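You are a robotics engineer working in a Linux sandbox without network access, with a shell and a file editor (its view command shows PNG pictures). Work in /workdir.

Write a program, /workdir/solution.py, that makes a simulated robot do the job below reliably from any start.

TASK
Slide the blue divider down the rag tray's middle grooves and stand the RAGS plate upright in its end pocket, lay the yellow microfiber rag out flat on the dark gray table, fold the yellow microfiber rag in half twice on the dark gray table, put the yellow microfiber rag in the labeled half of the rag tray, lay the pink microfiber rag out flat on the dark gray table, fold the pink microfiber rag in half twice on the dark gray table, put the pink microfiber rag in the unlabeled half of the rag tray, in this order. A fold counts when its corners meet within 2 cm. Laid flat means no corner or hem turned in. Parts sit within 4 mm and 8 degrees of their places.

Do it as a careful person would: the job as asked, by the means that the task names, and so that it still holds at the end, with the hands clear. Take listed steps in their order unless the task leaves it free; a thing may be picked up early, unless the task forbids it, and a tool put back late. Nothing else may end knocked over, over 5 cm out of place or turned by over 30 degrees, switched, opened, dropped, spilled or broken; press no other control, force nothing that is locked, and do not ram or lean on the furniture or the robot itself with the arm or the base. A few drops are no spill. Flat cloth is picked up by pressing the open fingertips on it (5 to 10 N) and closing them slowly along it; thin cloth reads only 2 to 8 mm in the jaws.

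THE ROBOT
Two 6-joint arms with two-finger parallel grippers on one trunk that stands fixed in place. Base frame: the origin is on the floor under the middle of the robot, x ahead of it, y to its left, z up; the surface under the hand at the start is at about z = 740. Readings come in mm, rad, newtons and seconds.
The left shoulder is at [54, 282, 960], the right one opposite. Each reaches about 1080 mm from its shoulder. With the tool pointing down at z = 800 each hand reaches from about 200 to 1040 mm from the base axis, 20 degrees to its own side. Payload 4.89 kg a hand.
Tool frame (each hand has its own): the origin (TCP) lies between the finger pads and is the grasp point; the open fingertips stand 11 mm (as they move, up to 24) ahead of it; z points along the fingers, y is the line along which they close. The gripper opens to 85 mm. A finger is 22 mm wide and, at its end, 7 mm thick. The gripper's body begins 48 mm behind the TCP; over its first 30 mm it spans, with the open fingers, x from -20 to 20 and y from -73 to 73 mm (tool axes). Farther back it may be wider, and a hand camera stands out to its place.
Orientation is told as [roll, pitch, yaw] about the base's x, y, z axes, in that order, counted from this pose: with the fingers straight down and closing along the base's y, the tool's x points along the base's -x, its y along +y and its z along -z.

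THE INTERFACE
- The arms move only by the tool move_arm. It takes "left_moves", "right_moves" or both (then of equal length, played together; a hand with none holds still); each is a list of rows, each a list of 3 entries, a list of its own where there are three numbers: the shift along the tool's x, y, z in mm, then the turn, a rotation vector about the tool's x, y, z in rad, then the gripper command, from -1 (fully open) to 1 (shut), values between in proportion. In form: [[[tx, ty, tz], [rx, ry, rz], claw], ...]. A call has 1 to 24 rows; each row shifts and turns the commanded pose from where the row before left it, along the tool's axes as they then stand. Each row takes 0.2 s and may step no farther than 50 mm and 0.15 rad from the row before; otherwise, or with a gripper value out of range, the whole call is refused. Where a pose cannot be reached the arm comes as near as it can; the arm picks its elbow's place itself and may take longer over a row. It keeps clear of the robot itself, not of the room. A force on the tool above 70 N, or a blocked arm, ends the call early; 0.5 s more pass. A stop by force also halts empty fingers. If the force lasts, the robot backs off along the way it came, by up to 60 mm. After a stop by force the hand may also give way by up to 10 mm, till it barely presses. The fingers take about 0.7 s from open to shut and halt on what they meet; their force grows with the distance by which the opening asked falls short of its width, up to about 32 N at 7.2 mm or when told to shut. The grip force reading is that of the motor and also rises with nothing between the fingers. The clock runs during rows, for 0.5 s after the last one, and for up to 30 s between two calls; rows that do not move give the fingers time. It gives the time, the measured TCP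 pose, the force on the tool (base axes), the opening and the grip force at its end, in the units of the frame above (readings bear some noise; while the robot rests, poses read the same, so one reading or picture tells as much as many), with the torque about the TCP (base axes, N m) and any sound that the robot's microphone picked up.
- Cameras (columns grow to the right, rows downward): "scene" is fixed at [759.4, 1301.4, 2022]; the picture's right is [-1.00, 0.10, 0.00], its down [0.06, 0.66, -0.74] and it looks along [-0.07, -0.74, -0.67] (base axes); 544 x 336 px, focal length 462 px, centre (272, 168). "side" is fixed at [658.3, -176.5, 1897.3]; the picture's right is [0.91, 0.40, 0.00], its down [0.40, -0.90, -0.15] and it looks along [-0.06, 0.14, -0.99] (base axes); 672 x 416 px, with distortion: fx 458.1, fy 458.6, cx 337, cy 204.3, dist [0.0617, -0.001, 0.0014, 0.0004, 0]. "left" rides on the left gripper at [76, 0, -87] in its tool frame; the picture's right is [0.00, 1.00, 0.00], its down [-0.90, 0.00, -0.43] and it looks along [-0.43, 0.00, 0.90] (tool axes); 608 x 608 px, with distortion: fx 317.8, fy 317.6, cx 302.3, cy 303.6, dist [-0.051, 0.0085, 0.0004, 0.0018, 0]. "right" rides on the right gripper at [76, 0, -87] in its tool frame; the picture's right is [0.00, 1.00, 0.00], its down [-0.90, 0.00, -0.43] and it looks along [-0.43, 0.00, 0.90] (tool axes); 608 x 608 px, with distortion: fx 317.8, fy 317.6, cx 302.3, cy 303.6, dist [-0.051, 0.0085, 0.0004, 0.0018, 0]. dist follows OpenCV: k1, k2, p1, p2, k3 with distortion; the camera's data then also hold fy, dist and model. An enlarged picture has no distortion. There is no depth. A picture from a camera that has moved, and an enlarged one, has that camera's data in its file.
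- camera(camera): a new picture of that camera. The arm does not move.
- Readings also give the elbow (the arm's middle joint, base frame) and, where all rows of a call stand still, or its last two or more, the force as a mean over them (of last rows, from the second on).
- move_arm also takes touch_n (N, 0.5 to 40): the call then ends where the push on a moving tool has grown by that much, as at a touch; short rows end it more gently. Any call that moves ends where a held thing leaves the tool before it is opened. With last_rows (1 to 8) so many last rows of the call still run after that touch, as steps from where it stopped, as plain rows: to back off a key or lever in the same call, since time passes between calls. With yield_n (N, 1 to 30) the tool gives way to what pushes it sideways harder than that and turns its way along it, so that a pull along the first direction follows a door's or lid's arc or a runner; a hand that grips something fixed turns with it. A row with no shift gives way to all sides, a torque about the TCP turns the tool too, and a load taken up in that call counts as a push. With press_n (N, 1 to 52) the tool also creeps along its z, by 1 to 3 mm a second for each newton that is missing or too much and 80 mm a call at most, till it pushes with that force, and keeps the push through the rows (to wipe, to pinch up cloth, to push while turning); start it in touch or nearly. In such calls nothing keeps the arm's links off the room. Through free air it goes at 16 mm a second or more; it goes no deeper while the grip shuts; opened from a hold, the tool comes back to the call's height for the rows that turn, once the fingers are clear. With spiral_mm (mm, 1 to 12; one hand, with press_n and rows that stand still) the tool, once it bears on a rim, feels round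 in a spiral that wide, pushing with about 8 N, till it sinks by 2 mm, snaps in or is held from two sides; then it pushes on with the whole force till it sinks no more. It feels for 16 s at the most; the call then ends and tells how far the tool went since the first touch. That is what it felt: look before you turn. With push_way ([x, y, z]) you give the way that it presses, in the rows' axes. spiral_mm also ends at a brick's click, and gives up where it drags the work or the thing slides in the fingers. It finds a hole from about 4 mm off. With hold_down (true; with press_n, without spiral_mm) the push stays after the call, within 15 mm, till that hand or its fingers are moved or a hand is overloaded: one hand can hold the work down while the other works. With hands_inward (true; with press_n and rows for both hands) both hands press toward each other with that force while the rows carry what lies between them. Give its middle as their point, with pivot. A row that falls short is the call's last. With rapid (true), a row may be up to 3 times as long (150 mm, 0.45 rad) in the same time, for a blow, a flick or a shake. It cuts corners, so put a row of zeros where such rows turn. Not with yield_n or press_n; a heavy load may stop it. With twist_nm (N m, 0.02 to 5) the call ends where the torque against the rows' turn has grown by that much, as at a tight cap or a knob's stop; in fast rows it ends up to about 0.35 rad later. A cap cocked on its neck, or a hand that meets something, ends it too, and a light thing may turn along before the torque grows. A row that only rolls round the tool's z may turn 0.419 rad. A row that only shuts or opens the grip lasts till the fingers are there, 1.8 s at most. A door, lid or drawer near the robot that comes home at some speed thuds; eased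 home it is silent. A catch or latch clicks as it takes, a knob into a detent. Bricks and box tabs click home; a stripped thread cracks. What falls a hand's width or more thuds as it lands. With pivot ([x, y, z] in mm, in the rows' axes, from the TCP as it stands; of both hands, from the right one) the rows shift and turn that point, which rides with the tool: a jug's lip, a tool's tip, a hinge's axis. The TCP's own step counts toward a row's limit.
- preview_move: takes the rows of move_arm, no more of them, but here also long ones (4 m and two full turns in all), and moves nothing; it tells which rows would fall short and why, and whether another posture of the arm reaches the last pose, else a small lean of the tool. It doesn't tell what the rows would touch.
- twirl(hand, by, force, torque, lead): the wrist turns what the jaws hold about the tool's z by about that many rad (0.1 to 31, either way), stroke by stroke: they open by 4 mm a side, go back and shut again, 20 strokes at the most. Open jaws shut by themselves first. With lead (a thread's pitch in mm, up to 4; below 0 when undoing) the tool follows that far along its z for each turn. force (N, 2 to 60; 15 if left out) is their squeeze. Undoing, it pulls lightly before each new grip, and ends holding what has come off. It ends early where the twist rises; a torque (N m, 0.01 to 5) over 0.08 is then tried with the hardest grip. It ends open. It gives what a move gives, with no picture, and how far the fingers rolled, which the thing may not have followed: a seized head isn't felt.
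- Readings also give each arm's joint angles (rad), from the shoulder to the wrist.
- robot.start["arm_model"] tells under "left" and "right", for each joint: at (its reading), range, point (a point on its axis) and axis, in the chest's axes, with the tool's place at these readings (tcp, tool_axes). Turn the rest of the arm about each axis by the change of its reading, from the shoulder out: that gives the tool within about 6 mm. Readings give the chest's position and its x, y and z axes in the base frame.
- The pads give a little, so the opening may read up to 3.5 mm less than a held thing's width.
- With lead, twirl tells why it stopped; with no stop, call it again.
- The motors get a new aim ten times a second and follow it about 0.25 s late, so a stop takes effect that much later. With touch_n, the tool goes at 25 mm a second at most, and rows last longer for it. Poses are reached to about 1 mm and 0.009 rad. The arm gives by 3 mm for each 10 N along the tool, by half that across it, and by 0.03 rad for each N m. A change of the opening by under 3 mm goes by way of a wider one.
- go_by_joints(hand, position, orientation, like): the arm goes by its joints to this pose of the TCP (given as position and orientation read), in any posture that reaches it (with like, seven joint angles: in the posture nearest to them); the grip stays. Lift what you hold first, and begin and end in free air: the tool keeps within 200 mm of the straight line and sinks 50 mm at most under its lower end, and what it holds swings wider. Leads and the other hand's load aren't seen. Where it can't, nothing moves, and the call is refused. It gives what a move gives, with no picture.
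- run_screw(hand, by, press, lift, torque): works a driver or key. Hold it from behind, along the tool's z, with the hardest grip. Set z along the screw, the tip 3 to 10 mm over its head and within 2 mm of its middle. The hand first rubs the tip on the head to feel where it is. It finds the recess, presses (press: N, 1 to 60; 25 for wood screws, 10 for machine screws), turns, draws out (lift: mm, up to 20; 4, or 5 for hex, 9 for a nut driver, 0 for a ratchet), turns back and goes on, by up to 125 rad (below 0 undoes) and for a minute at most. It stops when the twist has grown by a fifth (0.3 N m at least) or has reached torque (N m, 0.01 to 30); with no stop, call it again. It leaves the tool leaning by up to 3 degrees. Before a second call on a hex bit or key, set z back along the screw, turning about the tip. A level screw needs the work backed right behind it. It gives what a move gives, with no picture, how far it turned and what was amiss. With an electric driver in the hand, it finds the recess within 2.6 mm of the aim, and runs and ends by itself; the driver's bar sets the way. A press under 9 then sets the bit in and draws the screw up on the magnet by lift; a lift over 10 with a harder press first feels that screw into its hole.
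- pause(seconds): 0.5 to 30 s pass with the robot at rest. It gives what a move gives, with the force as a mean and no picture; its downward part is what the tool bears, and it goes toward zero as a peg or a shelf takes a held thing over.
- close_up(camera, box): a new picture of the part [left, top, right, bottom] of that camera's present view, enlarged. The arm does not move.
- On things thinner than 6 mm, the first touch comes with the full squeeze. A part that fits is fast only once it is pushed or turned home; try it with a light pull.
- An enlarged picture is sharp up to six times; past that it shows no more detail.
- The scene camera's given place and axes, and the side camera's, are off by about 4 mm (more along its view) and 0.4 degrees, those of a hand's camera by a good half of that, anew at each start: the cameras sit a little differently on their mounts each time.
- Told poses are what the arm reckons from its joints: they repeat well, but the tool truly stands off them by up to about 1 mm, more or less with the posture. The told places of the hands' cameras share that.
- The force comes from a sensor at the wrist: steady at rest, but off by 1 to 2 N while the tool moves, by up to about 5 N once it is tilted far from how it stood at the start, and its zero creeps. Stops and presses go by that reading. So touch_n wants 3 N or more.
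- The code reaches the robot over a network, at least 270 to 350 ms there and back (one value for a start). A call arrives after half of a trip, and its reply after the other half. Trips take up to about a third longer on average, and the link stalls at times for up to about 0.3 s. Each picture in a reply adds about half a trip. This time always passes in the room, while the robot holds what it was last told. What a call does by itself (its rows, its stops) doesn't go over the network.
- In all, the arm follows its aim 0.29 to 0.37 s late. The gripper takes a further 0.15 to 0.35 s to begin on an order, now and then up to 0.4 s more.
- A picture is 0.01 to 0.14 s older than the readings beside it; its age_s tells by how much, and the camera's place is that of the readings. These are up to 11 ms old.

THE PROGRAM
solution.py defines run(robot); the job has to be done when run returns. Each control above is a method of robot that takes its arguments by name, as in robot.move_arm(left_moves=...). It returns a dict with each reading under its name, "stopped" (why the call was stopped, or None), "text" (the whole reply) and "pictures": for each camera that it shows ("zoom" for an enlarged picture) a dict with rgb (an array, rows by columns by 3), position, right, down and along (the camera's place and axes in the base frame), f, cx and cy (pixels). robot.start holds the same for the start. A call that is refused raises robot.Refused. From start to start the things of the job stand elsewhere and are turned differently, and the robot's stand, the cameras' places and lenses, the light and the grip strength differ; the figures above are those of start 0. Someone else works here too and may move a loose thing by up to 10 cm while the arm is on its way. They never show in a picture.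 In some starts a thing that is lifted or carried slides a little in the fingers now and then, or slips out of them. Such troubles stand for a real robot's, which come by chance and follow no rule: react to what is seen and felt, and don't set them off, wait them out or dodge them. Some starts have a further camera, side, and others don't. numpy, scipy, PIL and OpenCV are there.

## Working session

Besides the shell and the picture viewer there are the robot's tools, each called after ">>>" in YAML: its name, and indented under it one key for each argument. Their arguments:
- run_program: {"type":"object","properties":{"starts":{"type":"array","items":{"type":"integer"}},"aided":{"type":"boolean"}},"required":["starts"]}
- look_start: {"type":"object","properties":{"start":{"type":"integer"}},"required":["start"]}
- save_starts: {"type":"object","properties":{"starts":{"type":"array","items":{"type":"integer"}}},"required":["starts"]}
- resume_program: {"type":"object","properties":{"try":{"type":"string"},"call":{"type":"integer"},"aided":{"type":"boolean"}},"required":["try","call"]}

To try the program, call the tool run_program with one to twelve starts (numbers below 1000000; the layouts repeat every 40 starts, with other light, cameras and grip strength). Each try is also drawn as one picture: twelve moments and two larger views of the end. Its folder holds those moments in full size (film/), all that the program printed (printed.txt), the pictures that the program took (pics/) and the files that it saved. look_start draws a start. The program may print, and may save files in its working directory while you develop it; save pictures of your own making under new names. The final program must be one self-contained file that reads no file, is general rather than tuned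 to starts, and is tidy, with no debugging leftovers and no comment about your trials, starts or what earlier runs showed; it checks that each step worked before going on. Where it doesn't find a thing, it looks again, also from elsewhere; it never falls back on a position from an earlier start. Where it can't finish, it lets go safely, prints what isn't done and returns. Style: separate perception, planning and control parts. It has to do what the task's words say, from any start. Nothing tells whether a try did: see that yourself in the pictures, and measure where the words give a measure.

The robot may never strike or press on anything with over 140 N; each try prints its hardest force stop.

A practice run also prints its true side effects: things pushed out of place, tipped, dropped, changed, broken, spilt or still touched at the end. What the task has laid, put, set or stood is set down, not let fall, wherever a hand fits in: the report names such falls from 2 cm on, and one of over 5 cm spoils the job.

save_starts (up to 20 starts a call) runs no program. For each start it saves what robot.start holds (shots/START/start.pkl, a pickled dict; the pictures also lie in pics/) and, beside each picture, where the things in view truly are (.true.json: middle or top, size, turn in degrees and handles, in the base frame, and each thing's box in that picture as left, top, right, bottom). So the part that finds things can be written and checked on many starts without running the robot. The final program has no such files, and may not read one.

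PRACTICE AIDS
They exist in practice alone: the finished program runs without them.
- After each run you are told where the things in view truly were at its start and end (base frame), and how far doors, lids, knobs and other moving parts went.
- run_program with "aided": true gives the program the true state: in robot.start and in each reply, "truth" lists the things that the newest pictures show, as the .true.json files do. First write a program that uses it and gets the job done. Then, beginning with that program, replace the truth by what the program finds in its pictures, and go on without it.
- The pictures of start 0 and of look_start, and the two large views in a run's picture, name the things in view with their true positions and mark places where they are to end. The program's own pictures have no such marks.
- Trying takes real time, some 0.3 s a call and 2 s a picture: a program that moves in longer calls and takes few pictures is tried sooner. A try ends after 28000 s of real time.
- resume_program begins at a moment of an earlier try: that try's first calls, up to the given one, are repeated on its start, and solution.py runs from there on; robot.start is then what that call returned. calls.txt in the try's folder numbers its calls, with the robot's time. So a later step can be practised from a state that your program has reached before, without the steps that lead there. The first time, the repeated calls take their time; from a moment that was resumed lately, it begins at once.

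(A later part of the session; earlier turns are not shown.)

```bash
cd /workdir; cat src/c_kin.py src/d0_part_plan.py src/d1_cloth_plan.py src/d2_fold_plan.py
```

```text
# ---------------------------------------------------------------- planning: the arms

ARM_BASE = {"left": np.array([60.0, 420.0, 960.0]), "right": np.array([60.0, -420.0, 960.0])}
UPPER_ARM, FOREARM = 425.0, 392.0
WRIST_RANGE = 2.98


class Posture(NamedTuple):
    spare_reach: float
    swivel: float
    roll: float
    links: np.ndarray


def posture(hand, pose):
    """The arm's elbow-up posture for a pose, with its wrist and forearm as balls (x, y, z, radius)."""
    mirror = np.array([1.0, -SIDE[hand], 1.0])
    axes = pose.axes
    tool_x, tool_z = mirror * axes[:, 0], mirror * axes[:, 2]
    wrist = mirror * (pose.point - ARM_BASE[hand]) - 242 * tool_z
    swivel = heading(wrist) - np.arcsin(min(1.0, 134 / norm(wrist[:2])))
    out = np.array([np.cos(swivel), np.sin(swivel), 0.0])
    inward = np.array([-out[1], out[0], 0.0])
    link = unit(np.cross(tool_z, inward))
    joint = wrist - 100 * link
    span = np.hypot(joint @ out, joint[2])
    bend = np.arccos(np.clip((UPPER_ARM ** 2 + span ** 2 - FOREARM ** 2) / (2 * UPPER_ARM * span), -1, 1))
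    rise = np.arctan2(joint[2], joint @ out) + bend
    elbow = UPPER_ARM * (np.cos(rise) * out + np.sin(rise) * UP)
    forearm = np.linspace(joint - 127 * inward, elbow, 5)
    balls = ARM_BASE[hand] + mirror * np.vstack([wrist, joint, joint - 64 * inward, forearm])
    roll = np.arctan2(-tool_x @ np.cross(tool_z, link), -tool_x @ link)
    return Posture(UPPER_ARM + FOREARM - span, swivel, roll, np.column_stack([balls, np.full(len(balls), 62.0)]))


def hand_balls(pose):
    """The gripper and its camera as balls (x, y, z, radius)."""
    half = pose.opening / 2
    balls = np.array([[0, s * y, z, r] for s in (1, -1) for y, z, r in (
        (half + 3, tip_reach(pose.opening) - 12, 12), (half + 12, -20, 17), (34 + 0.4 * half, -60, 24))]
        + [[0, 0, -100, 44], [0, 0, -150, 48], [0, 0, -195, 50], [76, 0, -95, 34]], float)
    balls[:, :3] = pose.point + balls[:, :3] @ pose.axes.T
    return balls


def clearance(poses):
    """The gap between the two arms."""
    a, b = (np.vstack([hand_balls(poses[h]), posture(h, poses[h]).links]) for h in HANDS)
    return (norm(a[:, None, :3] - b[None, :, :3]) - a[:, None, 3] - b[None, :, 3]).min()


def unwound(hand, pose):
    """The same pose with the yaw that the wrist reaches without passing its stop."""
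    arm = posture(hand, pose)
    yaw = SIDE[hand] * (arm.roll - arm.swivel)
    return pose._replace(yaw=yaw + wrap(pose.yaw - yaw))


def within_reach(hand, pose):
    arm = posture(hand, pose)
    wrist, joint = arm.links[:2, :3]
    cramped = (UPPER_ARM + FOREARM - arm.spare_reach < (160 if joint[2] > 905 else 178)
               or norm(wrist[:2] - ARM_BASE[hand][:2]) < 170)
    on_trunk = arm.links[1:4, 0].min() < 235 and joint[2] < 865
    return arm.spare_reach > 14 and abs(arm.roll) < WRIST_RANGE and not cramped and not on_trunk


def clear_of(blocks, hand, pose):
    balls = np.vstack([hand_balls(pose), posture(hand, pose).links])
    return all((block.distance(balls[:, :3]) > balls[:, 3]).all() for block in blocks)


def reaching(hand, make, sideways=None, most=0.75):
    """make(lean) with the least lean toward the arm's base that brings it in reach.

    With sideways, the wrist leans only along that line."""
    way = unit(ARM_BASE[hand][:2] - make(UPRIGHT).point[:2])
    if sideways is not None:
        way = sideways * np.sign(sideways @ way)
    for amount in np.arange(0, most, 0.05):
        pose = make(way * amount)
        if posture(hand, pose).spare_reach > 20:
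            break
    return pose


def steps(starts, paths, length=45.0, angle=0.135):
    """Cuts paths (hand: poses, played together) into rows of at most this length and angle."""
    now = dict(starts)
    for goals in itertools.zip_longest(*paths.values()):
        goals = {h: now[h].but() if g is None else unwound(h, g) for h, g in zip(paths, goals)}
        count = int(np.ceil(max(
            max(g.rows, norm(g.point - now[h].point) / length,
                np.hypot(g.yaw - now[h].yaw, norm(g.lean - now[h].lean)) / angle)
            for h, g in goals.items())))
        for row in range(1, count + 1):
            yield {**now, **{h: now[h].toward(g, row / count) for h, g in goals.items()}}
        now.update(goals)


def passable(starts, paths, gap=8.0):
    """Whether the arms reach all along these paths and keep clear of each other."""
    if not all(within_reach(h, pose) for h, path in paths.items() for pose in path[1:]):
        return False
    gap = min(gap, clearance(starts) - 1)
    return all(clearance(row) > gap and all(abs(posture(h, row[h]).roll) < WRIST_RANGE + 0.05 for h in paths)
               for row in steps(starts, paths, 60, 0.4))


def untwisted(hand, path):
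    """Whether the wrist can follow the path's yaws without a turn the long way round."""
    return np.ptp([unwound(hand, pose).yaw - pose.yaw for pose in path]) < 0.1


def followable(hand, path, blocks=()):
    return untwisted(hand, path) and all(within_reach(hand, pose) and clear_of(blocks, hand, pose) for pose in path)


TRAVEL_Z = 860.0


def rest_pose(hand):
    return Pose(np.array([480.0, SIDE[hand] * 430.0, 1000.0]))


def aloft(hand, pose, z=TRAVEL_Z, shift=UPRIGHT):
    """The pose, shifted and raised to z at least, and leant as far as it takes to stay in reach."""
    moved = pose.but(point=pose.point + at_height(shift, 0)).above(z)
    return reaching(hand, lambda more: moved.but(lean=pose.lean + more))


def ways_through_air(starts, goals):
    """Paths to the goals, the shortest first: straight, with the hands drawn apart to turn, by way of rest."""
    rise = {h: aloft(h, starts[h], np.clip(goals[h].point[2], TRAVEL_Z - 30, TRAVEL_Z)) for h in HANDS}
    over = {h: aloft(h, goals[h], TRAVEL_Z - 30) for h in HANDS}
    yield {h: [rise[h], over[h], goals[h]] for h in HANDS}

    def apart(poses, by):
        way = unit(poses["left"].point[:2] - poses["right"].point[:2])
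        return {h: aloft(h, poses[h], shift=way * SIDE[h] * by) for h in HANDS}

    for by in (50, 110):
        first, second = apart(rise, by), apart(over, by)
        yield {h: [rise[h], first[h], second[h], over[h], goals[h]] for h in HANDS}
    first, second = apart(rise, 40), apart(over, 40)
    yield {h: [rise[h], first[h], rest_pose(h).but(opening=goals[h].opening), second[h], goals[h]] for h in HANDS}


# ---------------------------------------------------------------- planning: looking, sliding and the flat parts

WIDE_VIEWS = [{h: Pose(np.array([x, SIDE[h] * y, 1180.0]), 0.0, AHEAD * 0.2) for h in HANDS}
              for x, y in ((560, 300), (620, 380), (500, 240))]


def held_at(hand, xy, height, yaw, lean=UPRIGHT, opening=0.0, rows=1):
    return reaching(hand, lambda more: tips_at(xy, height, yaw, lean + more, opening, rows))


def viewpoint(hand, target, distance, yaw=0.0):
    """The open hand that points at the target from this far, as upright as its reach allows."""
    return reaching(hand, lambda lean: Pose(target - Pose(None, yaw, lean).axes[:, 2] * distance, yaw, lean))


def overhead(hand, point, distance, yaw):
    """The viewpoint, at about this yaw, that has the camera over the point."""
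    poses = [viewpoint(hand, point + at_height(direction(yaw + slew) * 76, 0), distance, yaw + slew)
             for slew in (0, 0.35, -0.35)]
    return next((pose for pose in poses if within_reach(hand, pose)), poses[0])


def crosswise(block):
    """The yaw across the block at which the camera is on the robot's side."""
    return min(wrap(block.angle + np.array([0.5, -0.5]) * np.pi), key=abs)


def lookouts(table):
    """Hands and viewpoints from which all of the table is seen."""
    for x, y in ((260, -330), (340, -30), (260, 330), (400, -400), (400, 330), (160, 30)):
        hand = "left" if y > 0 else "right"
        yield hand, viewpoint(hand, at_height([table.front + x, y], TABLE_Z), 400)


def standing_at(hand, xy, yaw, opening, splay=0.0):
    """Open fingertips that stand level just over the table; the wrist leans only across their closing line."""
    sideways = direction(yaw)
    lean = reaching(hand, lambda more: tips_at(xy, 70, yaw, sideways * splay + more, opening), sideways).lean
    return tips_at(xy, 6, yaw, lean, opening)


def both_ways(way):
    """The two yaws at which the fingers close along this way, the smaller first."""
    return sorted(wrap(closing_along(way) + np.array([0, np.pi])), key=abs)


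def slide_path(hand, places, swing, line):
    """Open fingertips, set down along this line, shift a thing to the second place, turn it and shift it on."""
    start, pivot, goal = places
    stops = ([(xy, 0) for xy in np.linspace(start, pivot, 3)]
             + [(pivot, twist) for twist in np.linspace(0, swing, 2 + int(abs(swing) / 0.4))[1:]] + [(goal, swing)])
    paths = [[standing_at(hand, xy, yaw + twist, 84) for xy, twist in stops] for yaw in both_ways(line)]
    return min((path for path in paths if followable(hand, path)), default=None,
               key=lambda path: abs(path[0].yaw + path[-1].yaw))


def shift_path(block, goal):
    """Open fingertips, set on the holder between its parts or on the tray's floor, take it to the goal."""
    if block.size is HOLDER_SIZE:
        spots, height, lines = [[0, 6, 0]], HOLDER_SIZE[2], [0]
    else:
        spots, height, lines = [[96, 0, 0], [-96, 0, 0]], 3, [0, np.pi / 2]
    spot = min(spots, key=lambda spot: norm(block.world(spot) - ARM_BASE["right"]))
    start, end = block.world(spot)[:2], goal.world(spot)[:2]
    for line in lines:
        path = slide_path("right", (start, end, end), wrap(goal.angle - block.angle), direction(block.angle + line))
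        if path:
            return [pose.raised(height) for pose in path]
    raise Trouble("it is too far away to be drawn nearer")


def grip_pose(part, block, flip=0.0):
    """The upright hand that holds the part by the middle of its top edge."""
    return Pose(at_height(block.middle, TABLE_Z + block.size[2] - part.grip + tip_reach(part.thickness)),
                block.angle + flip, UPRIGHT, 0.0)


def reach_shift(pose, block, others, table):
    """The least shift of the block over free table that brings the pose, which goes with it, well within reach."""
    if posture("right", pose).spare_reach > 15:
        return None
    nearer = unit(ARM_BASE["right"][:2] - pose.point[:2])
    for distance, slew in itertools.product(range(10, 200, 10), (0, 0.4, -0.4, 0.8, -0.8, 1.1, -1.1)):
        shift = turned(nearer, slew) * distance
        outline = block.shifted(shift).outline
        swept = hull(np.vstack([block.outline, outline]))
        if (posture("right", pose.but(point=pose.point + at_height(shift, 0))).spare_reach > 25
                and (abs(outline - table.middle) < table.half).all()
                and all(gap_between(swept, other.outline) > 4 for other in others)):
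            return shift
    raise Trouble("there is no room to draw it nearer")


def plan_flips(part, standing, goal):
    """Whether the hand is turned round where it takes the part and where it puts it. The plate's front ends outward."""
    options = []
    for flips in itertools.product((0.0, np.pi), repeat=2):
        poses = [unwound("right", grip_pose(part, block, flip)) for block, flip in zip((standing, goal), flips)]
        if all(within_reach("right", pose) for pose in poses):
            travel = abs(poses[0].yaw - poses[1].yaw) + 0.3 * abs(poses[0].yaw)
            options.append((part is PLATE and flips[0] != flips[1], travel, flips))
    if not options:
        raise Trouble(f"the hand doesn't reach the {part.name} upright")
    return min(options)[-1]


# ---------------------------------------------------------------- planning: gripping cloth

OVERHANG = 22.0
GRIP_INSET = 27.0
EDGE_OFFSET = np.array([36.0, 24.0])
CORNER_OFFSET = np.array([19.0, 19.0])


class Clamp(NamedTuple):
    """Cloth that juts out over the table's edge is taken from below and above, which leaves no crease.

    The fingers meet at `tips`, by `bite` within the hem. The wrist leans toward the robot by `slant` as they do,
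    and toward it by `last_slant` (below zero: away) where they let go; all along it leans left by `splay`."""
    tips: np.ndarray
    bite: float
    yaw: float
    splay: float
    slant: float
    last_slant: float

    @property
    def cost(self):
        """Splayed fingers wrinkle the cloth most."""
        return 2 * abs(self.splay) + (0.7 - self.slant) + 0.5 * (self.last_slant + 0.2)

    def pose(self, xy, height, slant, opening=0.0, rows=1):
        """The pose with the end of the near finger's pad over xy, at this height."""
        pose = Pose(np.zeros(3), *tipped(self.yaw, LEFT * self.splay, -AHEAD * slant), opening, rows)
        closing = np.array([np.cos(slant), 0, np.sin(slant)])
        return pose._replace(point=at_height(xy, TABLE_Z + height) + closing * opening / 2 - pose.tips)

    def path(self, layers):
        """The lower finger comes in deep, then rises with the drooping cloth on its pad."""
        under, top = -self.bite * np.cos(self.slant), 4 + 9 * abs(np.sin(self.splay))
        deep = max(under - 20, top + 3 + 4 * layers - 84 * np.sin(self.slant))
        rows = ((self.bite + 16, 30, 84, 1), (self.bite + 16, deep, 84, 1), (5, deep, 84, 1),
                (4 + self.bite * (1 - np.sin(self.slant)), max(under, deep + 8), 76, 3), (5, top - 2, 52, 3),
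                (0, top, 36 + 2 * layers, 1), (0, top, 2 + 2 * layers, 5), (0, top, 0, 2))
        return [self.pose(self.tips - AHEAD * out, height, self.slant, opening, count)
                for out, height, opening, count in rows]

    def let_go(self, xy, layers, sideways=0.0):
        """From where the end is held, turned over onto so many layers in all: the near finger wipes it flat."""
        low, slant = 5 + 2.2 * layers + 10 * abs(np.sin(self.splay)), self.last_slant
        level = max(slant, 0.0)
        rows = ((0, 7, slant, 0, 1), (0, 6, slant, 12, 2), (2, 3, level, 26, 2), (self.bite + 8, 0, level, 26, 4),
                (self.bite + 8, 60, level, 26, 1))
        return [self.pose(xy + (AHEAD + LEFT * sideways) * out, low + up, *how) for out, up, *how in rows]

    def lift(self, length):
        """Peels the cloth off the table till this length of it hangs from the fingers."""
        return [self.pose(self.tips + AHEAD * 0.6 * length * (1 - np.cos(t)), 4 + length * np.sin(t),
                          self.slant * (1 - t / (np.pi / 2))) for t in np.linspace(0, np.pi / 2, 5)[1:]]


def clamp_choices(hand, tips, bite, blocks, then):
    """For each splay, the most level clamp that the arm can follow through.

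    then(hand, clamp) gives the paths that come after it."""
    for splay in (0.0, -0.15, -0.3, -0.45, 0.8 * SIDE[hand]):
        for yaw in SIDE[hand] * np.array([-np.pi / 2, np.pi / 2]):
            clamps = (Clamp(tips, bite, yaw, splay, slant, 0.0) for slant in np.arange(0.7, 0.39, -0.05))
            first = next((c for c in clamps if followable(hand, c.path(1), blocks)), None)
            clamps = (first._replace(last_slant=slant) for slant in np.arange(-0.2, 0.45, 0.1) if first)
            clamp = next((c for c in clamps if followable(hand, c.path(1)[-1:] + sum(then(hand, c), []), blocks)), None)
            if clamp:
                yield clamp
                break


def plan_clamps(grips, blocks, then):
    """A clamp for each hand's grip (tips, bite), such that the arms keep clear of each other; or None."""
    choices = [clamp_choices(hand, *grip, blocks, then) for hand, grip in grips.items()]
    for chosen in sorted(itertools.product(*choices), key=lambda pair: sum(clamp.cost for clamp in pair)):
        clamps = dict(zip(grips, chosen))
        paths = [[{h: pose} for pose in c.path(1) + sum(then(h, c), [])] for h, c in clamps.items()]
        if len(grips) == 1 or all(clearance({**a, **b}) > 8 for a, b in zip(*paths)):
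            return clamps
    return None


def straightening(side, x, y, offset):
    """For each hand, how a fingertip moves a corner of the side till it faces the robot at this x: from, to, twist."""
    span = min(RAG_SIDE, len(side.points) + 40 * (side.first.trust + side.second.trust)) - 6
    moves = {}
    for hand, corner, inward in zip(HANDS, (side.first, side.second), side.inward):
        within = offset * [1, -SIDE[hand]]
        twist = wrap(heading(np.sign(within)) - heading(inward))
        moves[hand] = corner.point + turned(within, -twist), np.array([x, y + SIDE[hand] * span / 2]) + within, twist
    return moves


def plan_draw(moves, blocks):
    """Paths for a fingertip of each hand that make these moves; or None."""
    options = []
    for hand in HANDS:
        start, goal, twist = moves[hand]
        paths = [[held_at(hand, start + (goal - start) * [share ** 2, share], 6, yaw - twist * (1 - share),
                          LEFT * SIDE[hand] * splay * (1 - share)) for share in (0, 0.35, 0.7, 1)]
                 for splay in (0.0, 0.2, 0.4) for yaw in (0.0, -SIDE[hand] * np.pi / 2, SIDE[hand] * np.pi / 2)]
        options.append([path for path in paths if followable(hand, path, blocks)])
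    for pair in sorted(itertools.product(*options), key=lambda pair: sum(norm(path[0].lean) for path in pair)):
        rows = [[path[0].raised(70) for path in pair], *zip(*pair)]
        if all(clearance(dict(zip(HANDS, poses))) > 12 for poses in rows):
            return dict(zip(HANDS, pair))
    return None


def plan_brush(corner, inward, depth, blocks):
    """A hand and its path just over the cloth and out over a corner, which turns a flap back."""
    for hand in HANDS if inward[1] < 0 else HANDS[::-1]:
        for yaw in both_ways(inward):
            path = [standing_at(hand, corner + inward * at, yaw, 0).raised(height - 6)
                    for at, height in ((depth, 60), (depth, 4.5), (-14, 4), (-14, 60))]
            if followable(hand, path, blocks):
                return hand, path
    raise Trouble("the rag's corner is out of reach")


# ---------------------------------------------------------------- planning: spreading, folding and stowing

SPREAD = ((60.0, 320.0), (-30.0, 305.0), (-30.0, 225.0), (110.0, 115.0), (195.0, 35.0))
SPREAD_END = 294.0
STAGE = 35.0


def place_at_edge(table, blocks, depth, then):
    """The y at the table's front edge with room this deep for a rag, where both hands clamp it most easily."""
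    costs = {}
    for y in np.arange(10, table.left - 165, 20):
        room = rectangle(np.array([table.front + depth / 2, y]), 0, depth, RAG_SIDE + 36)
        if y / 500 < min(costs.values(), default=np.inf) and all(gap_between(room, b.outline) > 0 for b in blocks):
            grips = {h: (np.array([table.front + 3, y + SIDE[h] * 124]), OVERHANG + 3) for h in HANDS}
            clamps = plan_clamps(grips, blocks, then)
            if clamps:
                costs[y] = y / 500 + sum(clamp.cost for clamp in clamps.values())
    if not costs:
        raise Trouble("there is no room on the table to lay out a rag")
    return min(costs, key=costs.get)


def work_places(table, blocks):
    """The middle of the place where rags are turned and spread, and the y at which they are first folded."""
    spread_y = place_at_edge(table, blocks, 325, lambda hand, clamp: spread_paths(hand, clamp, table.front, clamp.tips[1]))
    fold_y = place_at_edge(table, blocks, 308, lambda hand, clamp: fold_paths(hand, clamp, clamp.tips + AHEAD * 242, 1))
    return np.array([table.front + 175, spread_y]), fold_y


def best_side(view, way, liking=0.5):
    """The most trusted side of the rag, with some liking for those that face this way."""
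    sides = view.sides()
    if not sides:
        raise Trouble("the rag shows no side")
    return max(sides, key=lambda side: side.trust + liking * side.outward @ way)


def spread_paths(hand, clamp, front, y):
    """A rag hangs by its corners, is lowered before the table and drawn over its edge; and the way to let go."""
    slants = [max(clamp.last_slant, 0) * share for share in (0.5, 0, 0, 0.5, 1)]
    release = clamp.let_go(np.array([front + SPREAD_END, y]), 1, 0.4 * SIDE[hand])
    path = [clamp.pose(np.array([front + x, y]), height, slant) for (x, height), slant in zip(SPREAD, slants)]
    return [path + release[:1], release[1:]]


def fold_paths(hand, clamp, end, layers):
    """The arc that turns the clamped end over and lays it at `end`, and the way to let go there."""
    release = clamp.let_go(end, 2 * layers, 0.4 * SIDE[hand] if layers == 1 else 0.0)
    height, radius = release[0].tips[2] - TABLE_Z, (end[0] - clamp.tips[0]) / 2
    arc = [clamp.pose(clamp.tips + (end - clamp.tips) * (1 - np.cos(t)) / 2,
                      4 + (height - 4) * t / np.pi + 0.72 * radius * np.sin(t),
                      np.interp(t, [0, np.pi / 2, np.pi], [clamp.slant, max(0, clamp.last_slant), clamp.last_slant]))
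           for t in np.linspace(0, np.pi, 9)[1:]]
    return [arc, release[1:]]


def stow_paths(hand, clamp, middle, way, diagonal):
    """Lifts a folded rag by a corner, carries it and lays it along a diagonal of its half of the tray."""
    end, hang = middle + way * (diagonal / 2 - clamp.bite - 5), diagonal - clamp.bite
    yaw = clamp.yaw + heading(-way)

    def pose(back, height, slant=0.0, opening=0.0, rows=1):
        return held_at(hand, end - way * back, height, yaw, way * slant, opening, rows)

    lift = clamp.lift(hang)
    return [lift + [lift[-1].raised(85), pose(hang - 10, hang + 85), pose(hang - 10, hang + 15)],
            [pose(hang - 35, hang - 2), pose(0.55 * hang, 0.72 * hang, 0.15), pose(0.22 * hang, 0.38 * hang, 0.2),
             pose(0, 19, 0.2)],
            [pose(0, 19, 0.2, 18, 3), pose(0, 19, 0.2, 18), pose(-2, 64, 0.15, 18, 5), pose(-2, 115, 0, 18)]]
```

```bash
cd /workdir; cat src/e1_arms.py src/e2_scene.py src/f0_part_ctl.py
```

```text
# ---------------------------------------------------------------- control: the arms

def each(things, pick):
    return {h: pick(thing) for h, thing in things.items()}


class Arms:
    """Plays paths of poses on the robot and keeps its newest readings."""

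    def __init__(self, robot):
        self.robot = robot
        self.reading = robot.start
        self.fixes = {h: np.zeros(6) for h in HANDS}
        self.loaded = set()
        self.asked = {h: 0.0 if self.width(h) < 12 else min(85.0, self.width(h)) for h in HANDS}

    def width(self, hand):
        return self.reading[hand + "_gripper_width"]

    def force(self, hand):
        return np.array(self.reading[hand + "_ft_force"])

    def pose(self, hand):
        axes = Rotation.from_euler("xyz", self.reading[hand + "_orientation"]).as_matrix() @ TOOL_DOWN
        point = np.array(self.reading[hand + "_position"], float)
        return unwound(hand, Pose(point, *yaw_and_lean(axes), self.asked[hand]))

    def aim(self, hand):
        """The commanded pose: the measured one, less what the arm gives to a load."""
        pose, force = self.pose(hand), self.force(hand)
        if norm(force) < 4:
            return pose
        return pose.but(point=pose.point - pose.axes @ ([0.15, 0.15, 0.3] * (force @ pose.axes)))

    def aims(self):
        return {h: self.aim(h) for h in HANDS}

    @staticmethod
    def _rows(hands, poses):
        return {h + "_moves": [
            [((b[h].point - a[h].point) @ a[h].axes).tolist(),
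             Rotation.from_matrix(a[h].axes.T @ b[h].axes).as_rotvec().tolist(),
             float(np.clip(1 - b[h].opening / 42.5, -1, 1))] for a, b in zip(poses, poses[1:])] for h in hands}

    def move(self, paths, speed=220, **options):
        """Plays the paths. Returns None if they were played to their ends, else what ended them."""
        rapid = {"rapid": True} if speed > 240 else {}
        starts = self.aims()
        poses = [starts, *steps(starts, paths, speed / 5, 0.33 if rapid else 0.135)]
        for first in range(0, len(poses) - 1, 24):
            part = poses[first:first + 25]
            self.reading = self.robot.move_arm(**self._rows(paths, part), **rapid, **options)
            why = self.reading["stopped"] or "".join(re.findall(r".*out of reach.*", self.reading["text"]))
            row = re.search(r"row (\d+)", why)
            last = part[min(int(row[1]), len(part) - 1)] if row else part[-1]
            self.asked.update({h: last[h].opening for h in paths})
            dev.moved(self, paths, len(part) - 1, why, options)  #dev
            if why:
                return why
        return None

    def allows(self, paths):
        """Whether the robot itself sees these paths as free of its own body and its joints' ends."""
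        starts = self.aims()
        poses = [starts, *steps(starts, paths, 600, 1.5)]
        reply = self.robot.preview_move(**self._rows(paths, poses[:25]))
        return "fall short" not in reply["text"]

    def look(self, hand, box=None):
        if box is None:
            data = self.robot.camera(camera=hand)["pictures"][hand]
        else:
            data = self.robot.close_up(camera=hand, box=[int(round(b)) for b in box])["pictures"]["zoom"]
        return Picture(data).corrected(self.fixes.get(hand, np.zeros(6)))

    def must(self, paths, **options):
        why = self.move(paths, **options)
        if why:
            raise Trouble(why)

    def rise(self, hands, by):
        """Lifts empty hands off what they touch."""
        goals = {h: [self.aim(h).raised(by)] for h in hands}
        if "left the tool" in (self.move(goals) or ""):
            self.move(goals)

    def go(self, goals):
        """Takes the hands to their goals through free air; a hand with no goal goes to rest. Loads stay held."""
        starts = self.aims()
        goals = {h: goals.get(h) or rest_pose(h) for h in HANDS}
        goals.update({h: goals[h].but(opening=0.0) for h in self.loaded})
        for paths in ways_through_air(starts, goals):
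            if passable(starts, paths):
                return self.must(paths, speed=220 if self.loaded else 420)
        raise Trouble("no clear way for the arms")

    def look_from(self, hand, pose):
        self.go({hand: pose})
        return self.look(hand)

    def settle(self, hand, pose):
        """Goes to the pose and takes out what is left of the arm's error."""
        for _ in range(4):
            self.must({hand: [pose]})
            now = self.pose(hand)
            dev.note('  residual', ((now.point - pose.point) @ pose.axes * 10).round(), round(wrap(now.yaw - pose.yaw) * 1e3), now.lean * 1e3)  #dev
            if norm(now.point[:2] - pose.point[:2]) < 0.35 and abs(wrap(now.yaw - pose.yaw)) < 0.003:
                return

    def rub(self, paths, speed=130, force=6):
        """Sets fingertips on a thing and moves it along with them."""
        self.go(each(paths, lambda p: p[0].raised(70)))
        self.must(each(paths, lambda p: p[:1]))
        self.must(each(paths, lambda p: [p[0].but(rows=5)]), press_n=force)
        sunk = {h: self.aim(h).point[2] - path[0].point[2] for h, path in paths.items()}
        self.move({h: [pose.raised(sunk[h]) for pose in path[1:]] for h, path in paths.items()}, speed, press_n=force)
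        self.rise(paths, 70)


# ---------------------------------------------------------------- control: looking round

def retried(step, times=3):
    """Runs step(attempt) till it ends without trouble."""
    for attempt in range(times):
        try:
            return step(attempt)
        except Trouble as trouble:
            dev.note('RETRY', step.__name__, trouble)  #dev
            if attempt == times - 1:
                raise


class Scene:
    """Finds the things on the table with the hands' cameras and keeps where they were last seen."""

    def __init__(self, arms):
        self.arms = arms
        self.table = self.tray = self.holder = None
        self.spot = self.fold_y = None

    @property
    def blocks(self):
        return [self.tray, self.holder, self.table.wall]

    def half_middle(self, labeled):
        return self.tray.world([95 if labeled else -95, 0, 0])[:2]

    def survey(self, attempt):
        """Finds the table, the tray and the holder, and how the cameras truly sit on the hands."""
        arms = self.arms
        arms.go(WIDE_VIEWS[attempt])
        wide = {h: arms.look(h) for h in HANDS}
        front = table_edge(wide["right"], AHEAD, (280, 700), (-300, 0))
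        self.table = Table(front, table_edge(wide["left"], LEFT, (400, 850), (front + 20, front + 260)))
        self.tray = self.search(brightness, TRAY_SIZE, 0.5, self.see_tray, [wide["right"]])
        self.calibrate_on_tray()
        self.calibrate_on_edge()
        self.holder = self.search(woodiness, HOLDER_SIZE, 0.28, self.see_holder, [wide["right"], wide["left"]])

    def pictures(self):
        return (self.arms.look_from(hand, pose) for hand, pose in lookouts(self.table))

    def search(self, feature, size, least, see, taken=()):
        """Searches the table for a block till see(block) finds it there from close by."""
        for picture in itertools.chain(taken, self.pictures()):
            block, score = search_block(picture, feature, size, self.table.middle, self.table.half)
            dev.note('search', size, block.middle, round(score, 2))  #dev
            block = see(block) if score > least else None
            if block:
                return block
        raise Trouble("a thing is not to be found on the table")

    def see_tray(self, tray):
        picture = self.arms.look_from("right", overhead("right", tray.world([0, 0, 0]), 290, crosswise(tray)))
        found, score = search_block(picture, brightness, TRAY_SIZE, tray.middle, 320)
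        return measure_block(picture, brightness, found.facing(tray.angle), 3.5) if score > 0.4 else None

    def see_holder(self, holder):
        """The holder, with the divider at its back. Once the divider is out, it is taken to face as before."""
        for _ in range(3):
            picture = self.arms.look_from("right", overhead("right", holder.world([0, 0, 0]), 190, crosswise(holder)))
            before = holder
            holder, score = search_block(picture, woodiness, HOLDER_SIZE, holder.middle, 240)
            dev.keep('holder'); dev.note('holder', holder.middle, round(np.degrees(holder.angle), 1), round(score, 2), divider_contrast(picture, holder), divider_contrast(picture, holder.reversed()))  #dev
            if score > 0.38 and norm(holder.middle - before.middle) < 30:
                if self.holder:
                    return holder.facing(self.holder.angle)
                return max(holder, holder.reversed(), key=lambda block: divider_contrast(picture, block))
        return None

    def find_tray(self):
        self.tray = (self.see_tray(self.tray) or self.search(brightness, TRAY_SIZE, 0.5, self.see_tray)).facing(self.tray.angle)

    def find_holder(self):
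        self.holder = self.see_holder(self.holder) or self.search(woodiness, HOLDER_SIZE, 0.28, self.see_holder)

    def calibrate_on_tray(self):
        """Views of the tray from opposite sides tell the right camera's fix and the end that has the pocket."""
        arms, tray = self.arms, self.tray
        arms.fixes["right"] = np.zeros(6)
        views = ((0, 200, 0), (135, 260, 0), (-135, 260, np.pi), (0, 200, np.pi))
        pictures = [arms.look_from("right", overhead("right", tray.world([along, 0, 0]), distance, crosswise(tray) + flip))
                    for along, distance, flip in views]
        fix, tray, misfit = camera_fix(pictures, tray)
        dev.note('fix', fix[:3], np.degrees(fix[3:]) * 10, round(misfit, 2))  #dev
        if misfit > 0.45:
            raise Trouble("the views of the tray disagree")
        arms.fixes["right"] = fix
        ends = [(pocket_contrast(picture.corrected(fix), block), block)
                for picture, block in zip(pictures[1:], (tray, tray.reversed()))]
        dev.note('pocket', [round(float(e[0]), 2) for e in ends])  #dev
        self.tray = max(ends, key=lambda end: end[0])[1]

    def calibrate_on_edge(self):
        """The right camera measures the table's front edge, and the left one is set to see it there too."""
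        arms, front = self.arms, self.table.front
        arms.fixes["left"] = np.zeros(6)
        arms.go({h: viewpoint(h, at_height([front + 100, y], TABLE_Z), distance)
                 for h, y, distance in (("left", 200, 305), ("right", -90, 200))})
        pictures = {h: arms.look(h) for h in HANDS}
        edges = {h: table_edge(pictures[h], AHEAD, (front - 25, front + 25), (-60, 140)) for h in HANDS}
        arms.fixes["left"][:3] = pictures["left"].axes[:, 0] * (edges["right"] - edges["left"])
        self.table = self.table._replace(front=edges["right"])
        dev.note('edge', round(front, 1), {h: round(e, 1) for h, e in edges.items()}, round(self.table.left))  #dev

    def choose_work_places(self):
        self.spot, self.fold_y = work_places(self.table, self.blocks)

    def find_rag(self, colour):
        """The middle of the rag, wherever it lies on the table."""
        for hand, pose in sorted(lookouts(self.table), key=lambda lookout: lookout[0]):
            outline = rag_outline(self.arms.look_from(hand, pose), colour, self.table.middle, self.table.half + 30, 2.0)
            if outline is not None:
                return (outline.min(0) + outline.max(0)) / 2
        raise Trouble(f"the {colour} rag is not on the table")


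# ---------------------------------------------------------------- control: the flat parts

CARRY_Z = 885.0
NUDGES = ((0, 0), (0, 0), (0.8, 0), (-0.8, 0), (0, 0.7), (0, -0.7))


class PartWork:
    """The right hand's work of taking a part from the holder to its place on the tray."""

    def __init__(self, arms, scene, part):
        self.arms, self.scene, self.part = arms, scene, part
        self.flip = self.offset = 0.0

    def draw_nearer(self):
        """Shifts the tray and the holder, if the upright hand doesn't reach the part's places in them."""
        arms, scene, part = self.arms, self.scene, self.part
        for _ in range(4):
            tray, holder = scene.tray, scene.holder
            for_tray = reach_shift(grip_pose(part, part.seated(tray)).raised(50), tray, [holder], scene.table)
            for_holder = reach_shift(grip_pose(part, part.standing(holder)).raised(30), holder, [tray], scene.table)
            dev.note('nearer', for_tray, for_holder)  #dev
            if for_tray is not None:
                scene.find_tray()
                arms.rub({"right": shift_path(scene.tray, tray.shifted(for_tray))}, 60, 12)
                scene.find_tray()
            elif for_holder is not None:
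                arms.rub({"right": shift_path(holder, holder.shifted(for_holder))}, 60, 12)
                scene.find_holder()
            else:
                return
        raise Trouble("the tray or the holder stays out of reach")

    def holds(self):
        return "right" in self.arms.loaded and self.arms.width("right") > 1

    def grasp(self, expected):
        """Measures the upright part where it is expected, grips it and lifts it. False if it isn't there."""
        arms, part = self.arms, self.part
        flip, self.flip = plan_flips(part, expected, part.seated(self.scene.tray))
        over = expected.world([0, 0, expected.size[2]]) - at_height(direction(expected.angle + flip) * (part.length - 70) / 2, 0)
        picture = arms.look_from("right", overhead("right", over, 110, expected.angle + flip))
        standing = measure_block(picture, part.feature, expected)
        dev.keep('see_' + part.name); dev.note('standing', standing and (standing.middle, round(np.degrees(standing.angle), 2), standing.middle - expected.middle))  #dev
        if standing is None:
            return False
        grip = grip_pose(part, standing, flip)
        arms.must({"right": [aloft("right", grip.but(opening=26), grip.point[2] + part.grip + 12)]})
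        arms.settle("right", grip.but(opening=26, rows=2))
        arms.must({"right": [grip.but(opening=10), grip.but(rows=2)]})
        if abs(arms.width("right") - part.thickness) > 2.5:
            self.let_go()
            return False
        arms.loaded.add("right")
        self.offset = (grip.point - arms.pose("right").point) @ grip.axes[:, 0]
        arms.look("right"); dev.keep('gripped'); dev.note('offset', round(self.offset, 2))  #dev
        arms.must({"right": [grip.raised(28).but(rows=4), aloft("right", grip, CARRY_Z)]}, speed=150)
        return True

    def take_from_holder(self):
        for _ in range(3):
            self.draw_nearer()
            if self.grasp(self.part.standing(self.scene.holder)):
                return True
            self.scene.find_holder()
        return False

    def lower(self, pose, by):
        """Lowers the part from this far above the pose till it touches. Returns by how much it stays above."""
        self.arms.settle("right", pose.raised(by))
        self.arms.move({"right": [pose.raised(-6).but(rows=int(by / 1.6))]}, touch_n=3.5)
        if not self.holds():
            raise Trouble(f"the {self.part.name} has slipped out of the fingers")
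        now = self.arms.pose("right"); dev.note('  ended', ((now.point - pose.point) @ pose.axes * 10).round(), round(wrap(now.yaw - pose.yaw) * 1e3), now.lean * 1e3, self.arms.reading['right_moment'])  #dev
        return self.arms.pose("right").point[2] - pose.point[2]

    def let_go(self):
        pose = self.arms.aim("right")
        self.arms.loaded.clear()
        self.arms.move({"right": [pose.but(opening=14), pose.but(opening=24)]})
        self.arms.rise(["right"], 50)

    def stand_in_tray(self):
        """Stands the part on its edge on the tray's floor and lets go. Returns it as it stands."""
        part = self.part
        self.scene.find_tray()
        tray = self.scene.tray
        standing = part.upright(tray.world([0 if part is DIVIDER else 95, 0, 0]), tray.angle, 3 + PART_HEIGHT)
        pose = grip_pose(part, standing, plan_flips(part, standing, standing)[0])
        self.arms.go({"right": aloft("right", pose, CARRY_Z)})
        self.lower(pose, 40)
        self.let_go()
        return standing

    def aim(self):
        """Holds the part over its place and measures the tray. Returns the pose in which the part is seated."""
        arms, scene, part = self.arms, self.scene, self.part
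        for _ in range(4):
            seated = part.seated(scene.tray)
            inward = -direction(scene.tray.angle) * (0 if part is DIVIDER else 18)
            picture = arms.look_from("right", aloft("right", grip_pose(part, seated, self.flip), CARRY_Z, inward))
            tray = measure_block(picture, brightness, scene.tray)
            dev.keep('hover'); dev.note('tray', tray and (tray.middle - scene.tray.middle, round(np.degrees(tray.angle - scene.tray.angle), 2)))  #dev
            if tray and norm(part.seated(tray).middle - seated.middle) < 6:
                scene.tray = tray
                seat = grip_pose(part, part.seated(tray), self.flip)
                return seat.but(point=seat.point - seat.axes[:, 0] * self.offset)
            scene.find_tray()
        raise Trouble("the tray can't be measured")

    def is_seated(self):
        """Seen from the side, against the tray's white floor, the top edge tells both place and height."""
        scene, part = self.scene, self.part
        seated = part.seated(scene.tray)
        views = [viewpoint("right", seated.world([0, 0, seated.size[2]]), 110, scene.tray.angle + np.pi + slew)
                 for slew in (0, 0.3, -0.3)]
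        picture = self.arms.look_from("right", max(views, key=lambda pose: within_reach("right", pose)))
        scene.tray = measure_block(picture, brightness, scene.tray) or scene.tray
        seated = part.seated(scene.tray)
        seen = measure_block(picture, part.feature, seated)
        dev.keep('seated'); dev.result(part.name, 'seen', seen and (turned(seen.middle - seated.middle, -seated.angle), round(np.degrees(seen.angle - seated.angle), 1)))  #dev
        return seen is not None and norm(seen.middle - seated.middle) < 2.5 and abs(seen.angle - seated.angle) < 0.05

    def install(self, attempt):
        """One try; a later one begins with the part in the hand, or wherever it has got to."""
        arms, part = self.arms, self.part
        if self.holds():
            if not self.grasp(self.stand_in_tray()):
                raise Trouble(f"the {part.name} has fallen over")
        else:
            arms.loaded.clear()
            if not self.take_from_holder():
                raise Trouble(f"the {part.name} is not in its holder")
        seat = self.aim()
        nudge = NUDGES[attempt % len(NUDGES)]
        short = self.lower(seat.but(point=seat.point + seat.axes[:, :2] @ nudge), 64 + PART_HEIGHT - part.seat_top)
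        dev.result(part.name, nudge, 'short', round(short, 1))  #dev
        if short > 16:
            arms.look("right"); dev.keep('stuck')  #dev
            arms.must({"right": [aloft("right", seat, CARRY_Z)]}, speed=100)
            raise Trouble(f"the {part.name} catches on an edge")
        self.let_go()
        if not self.is_seated():
            raise Trouble(f"the {part.name} doesn't sit in its place")
```

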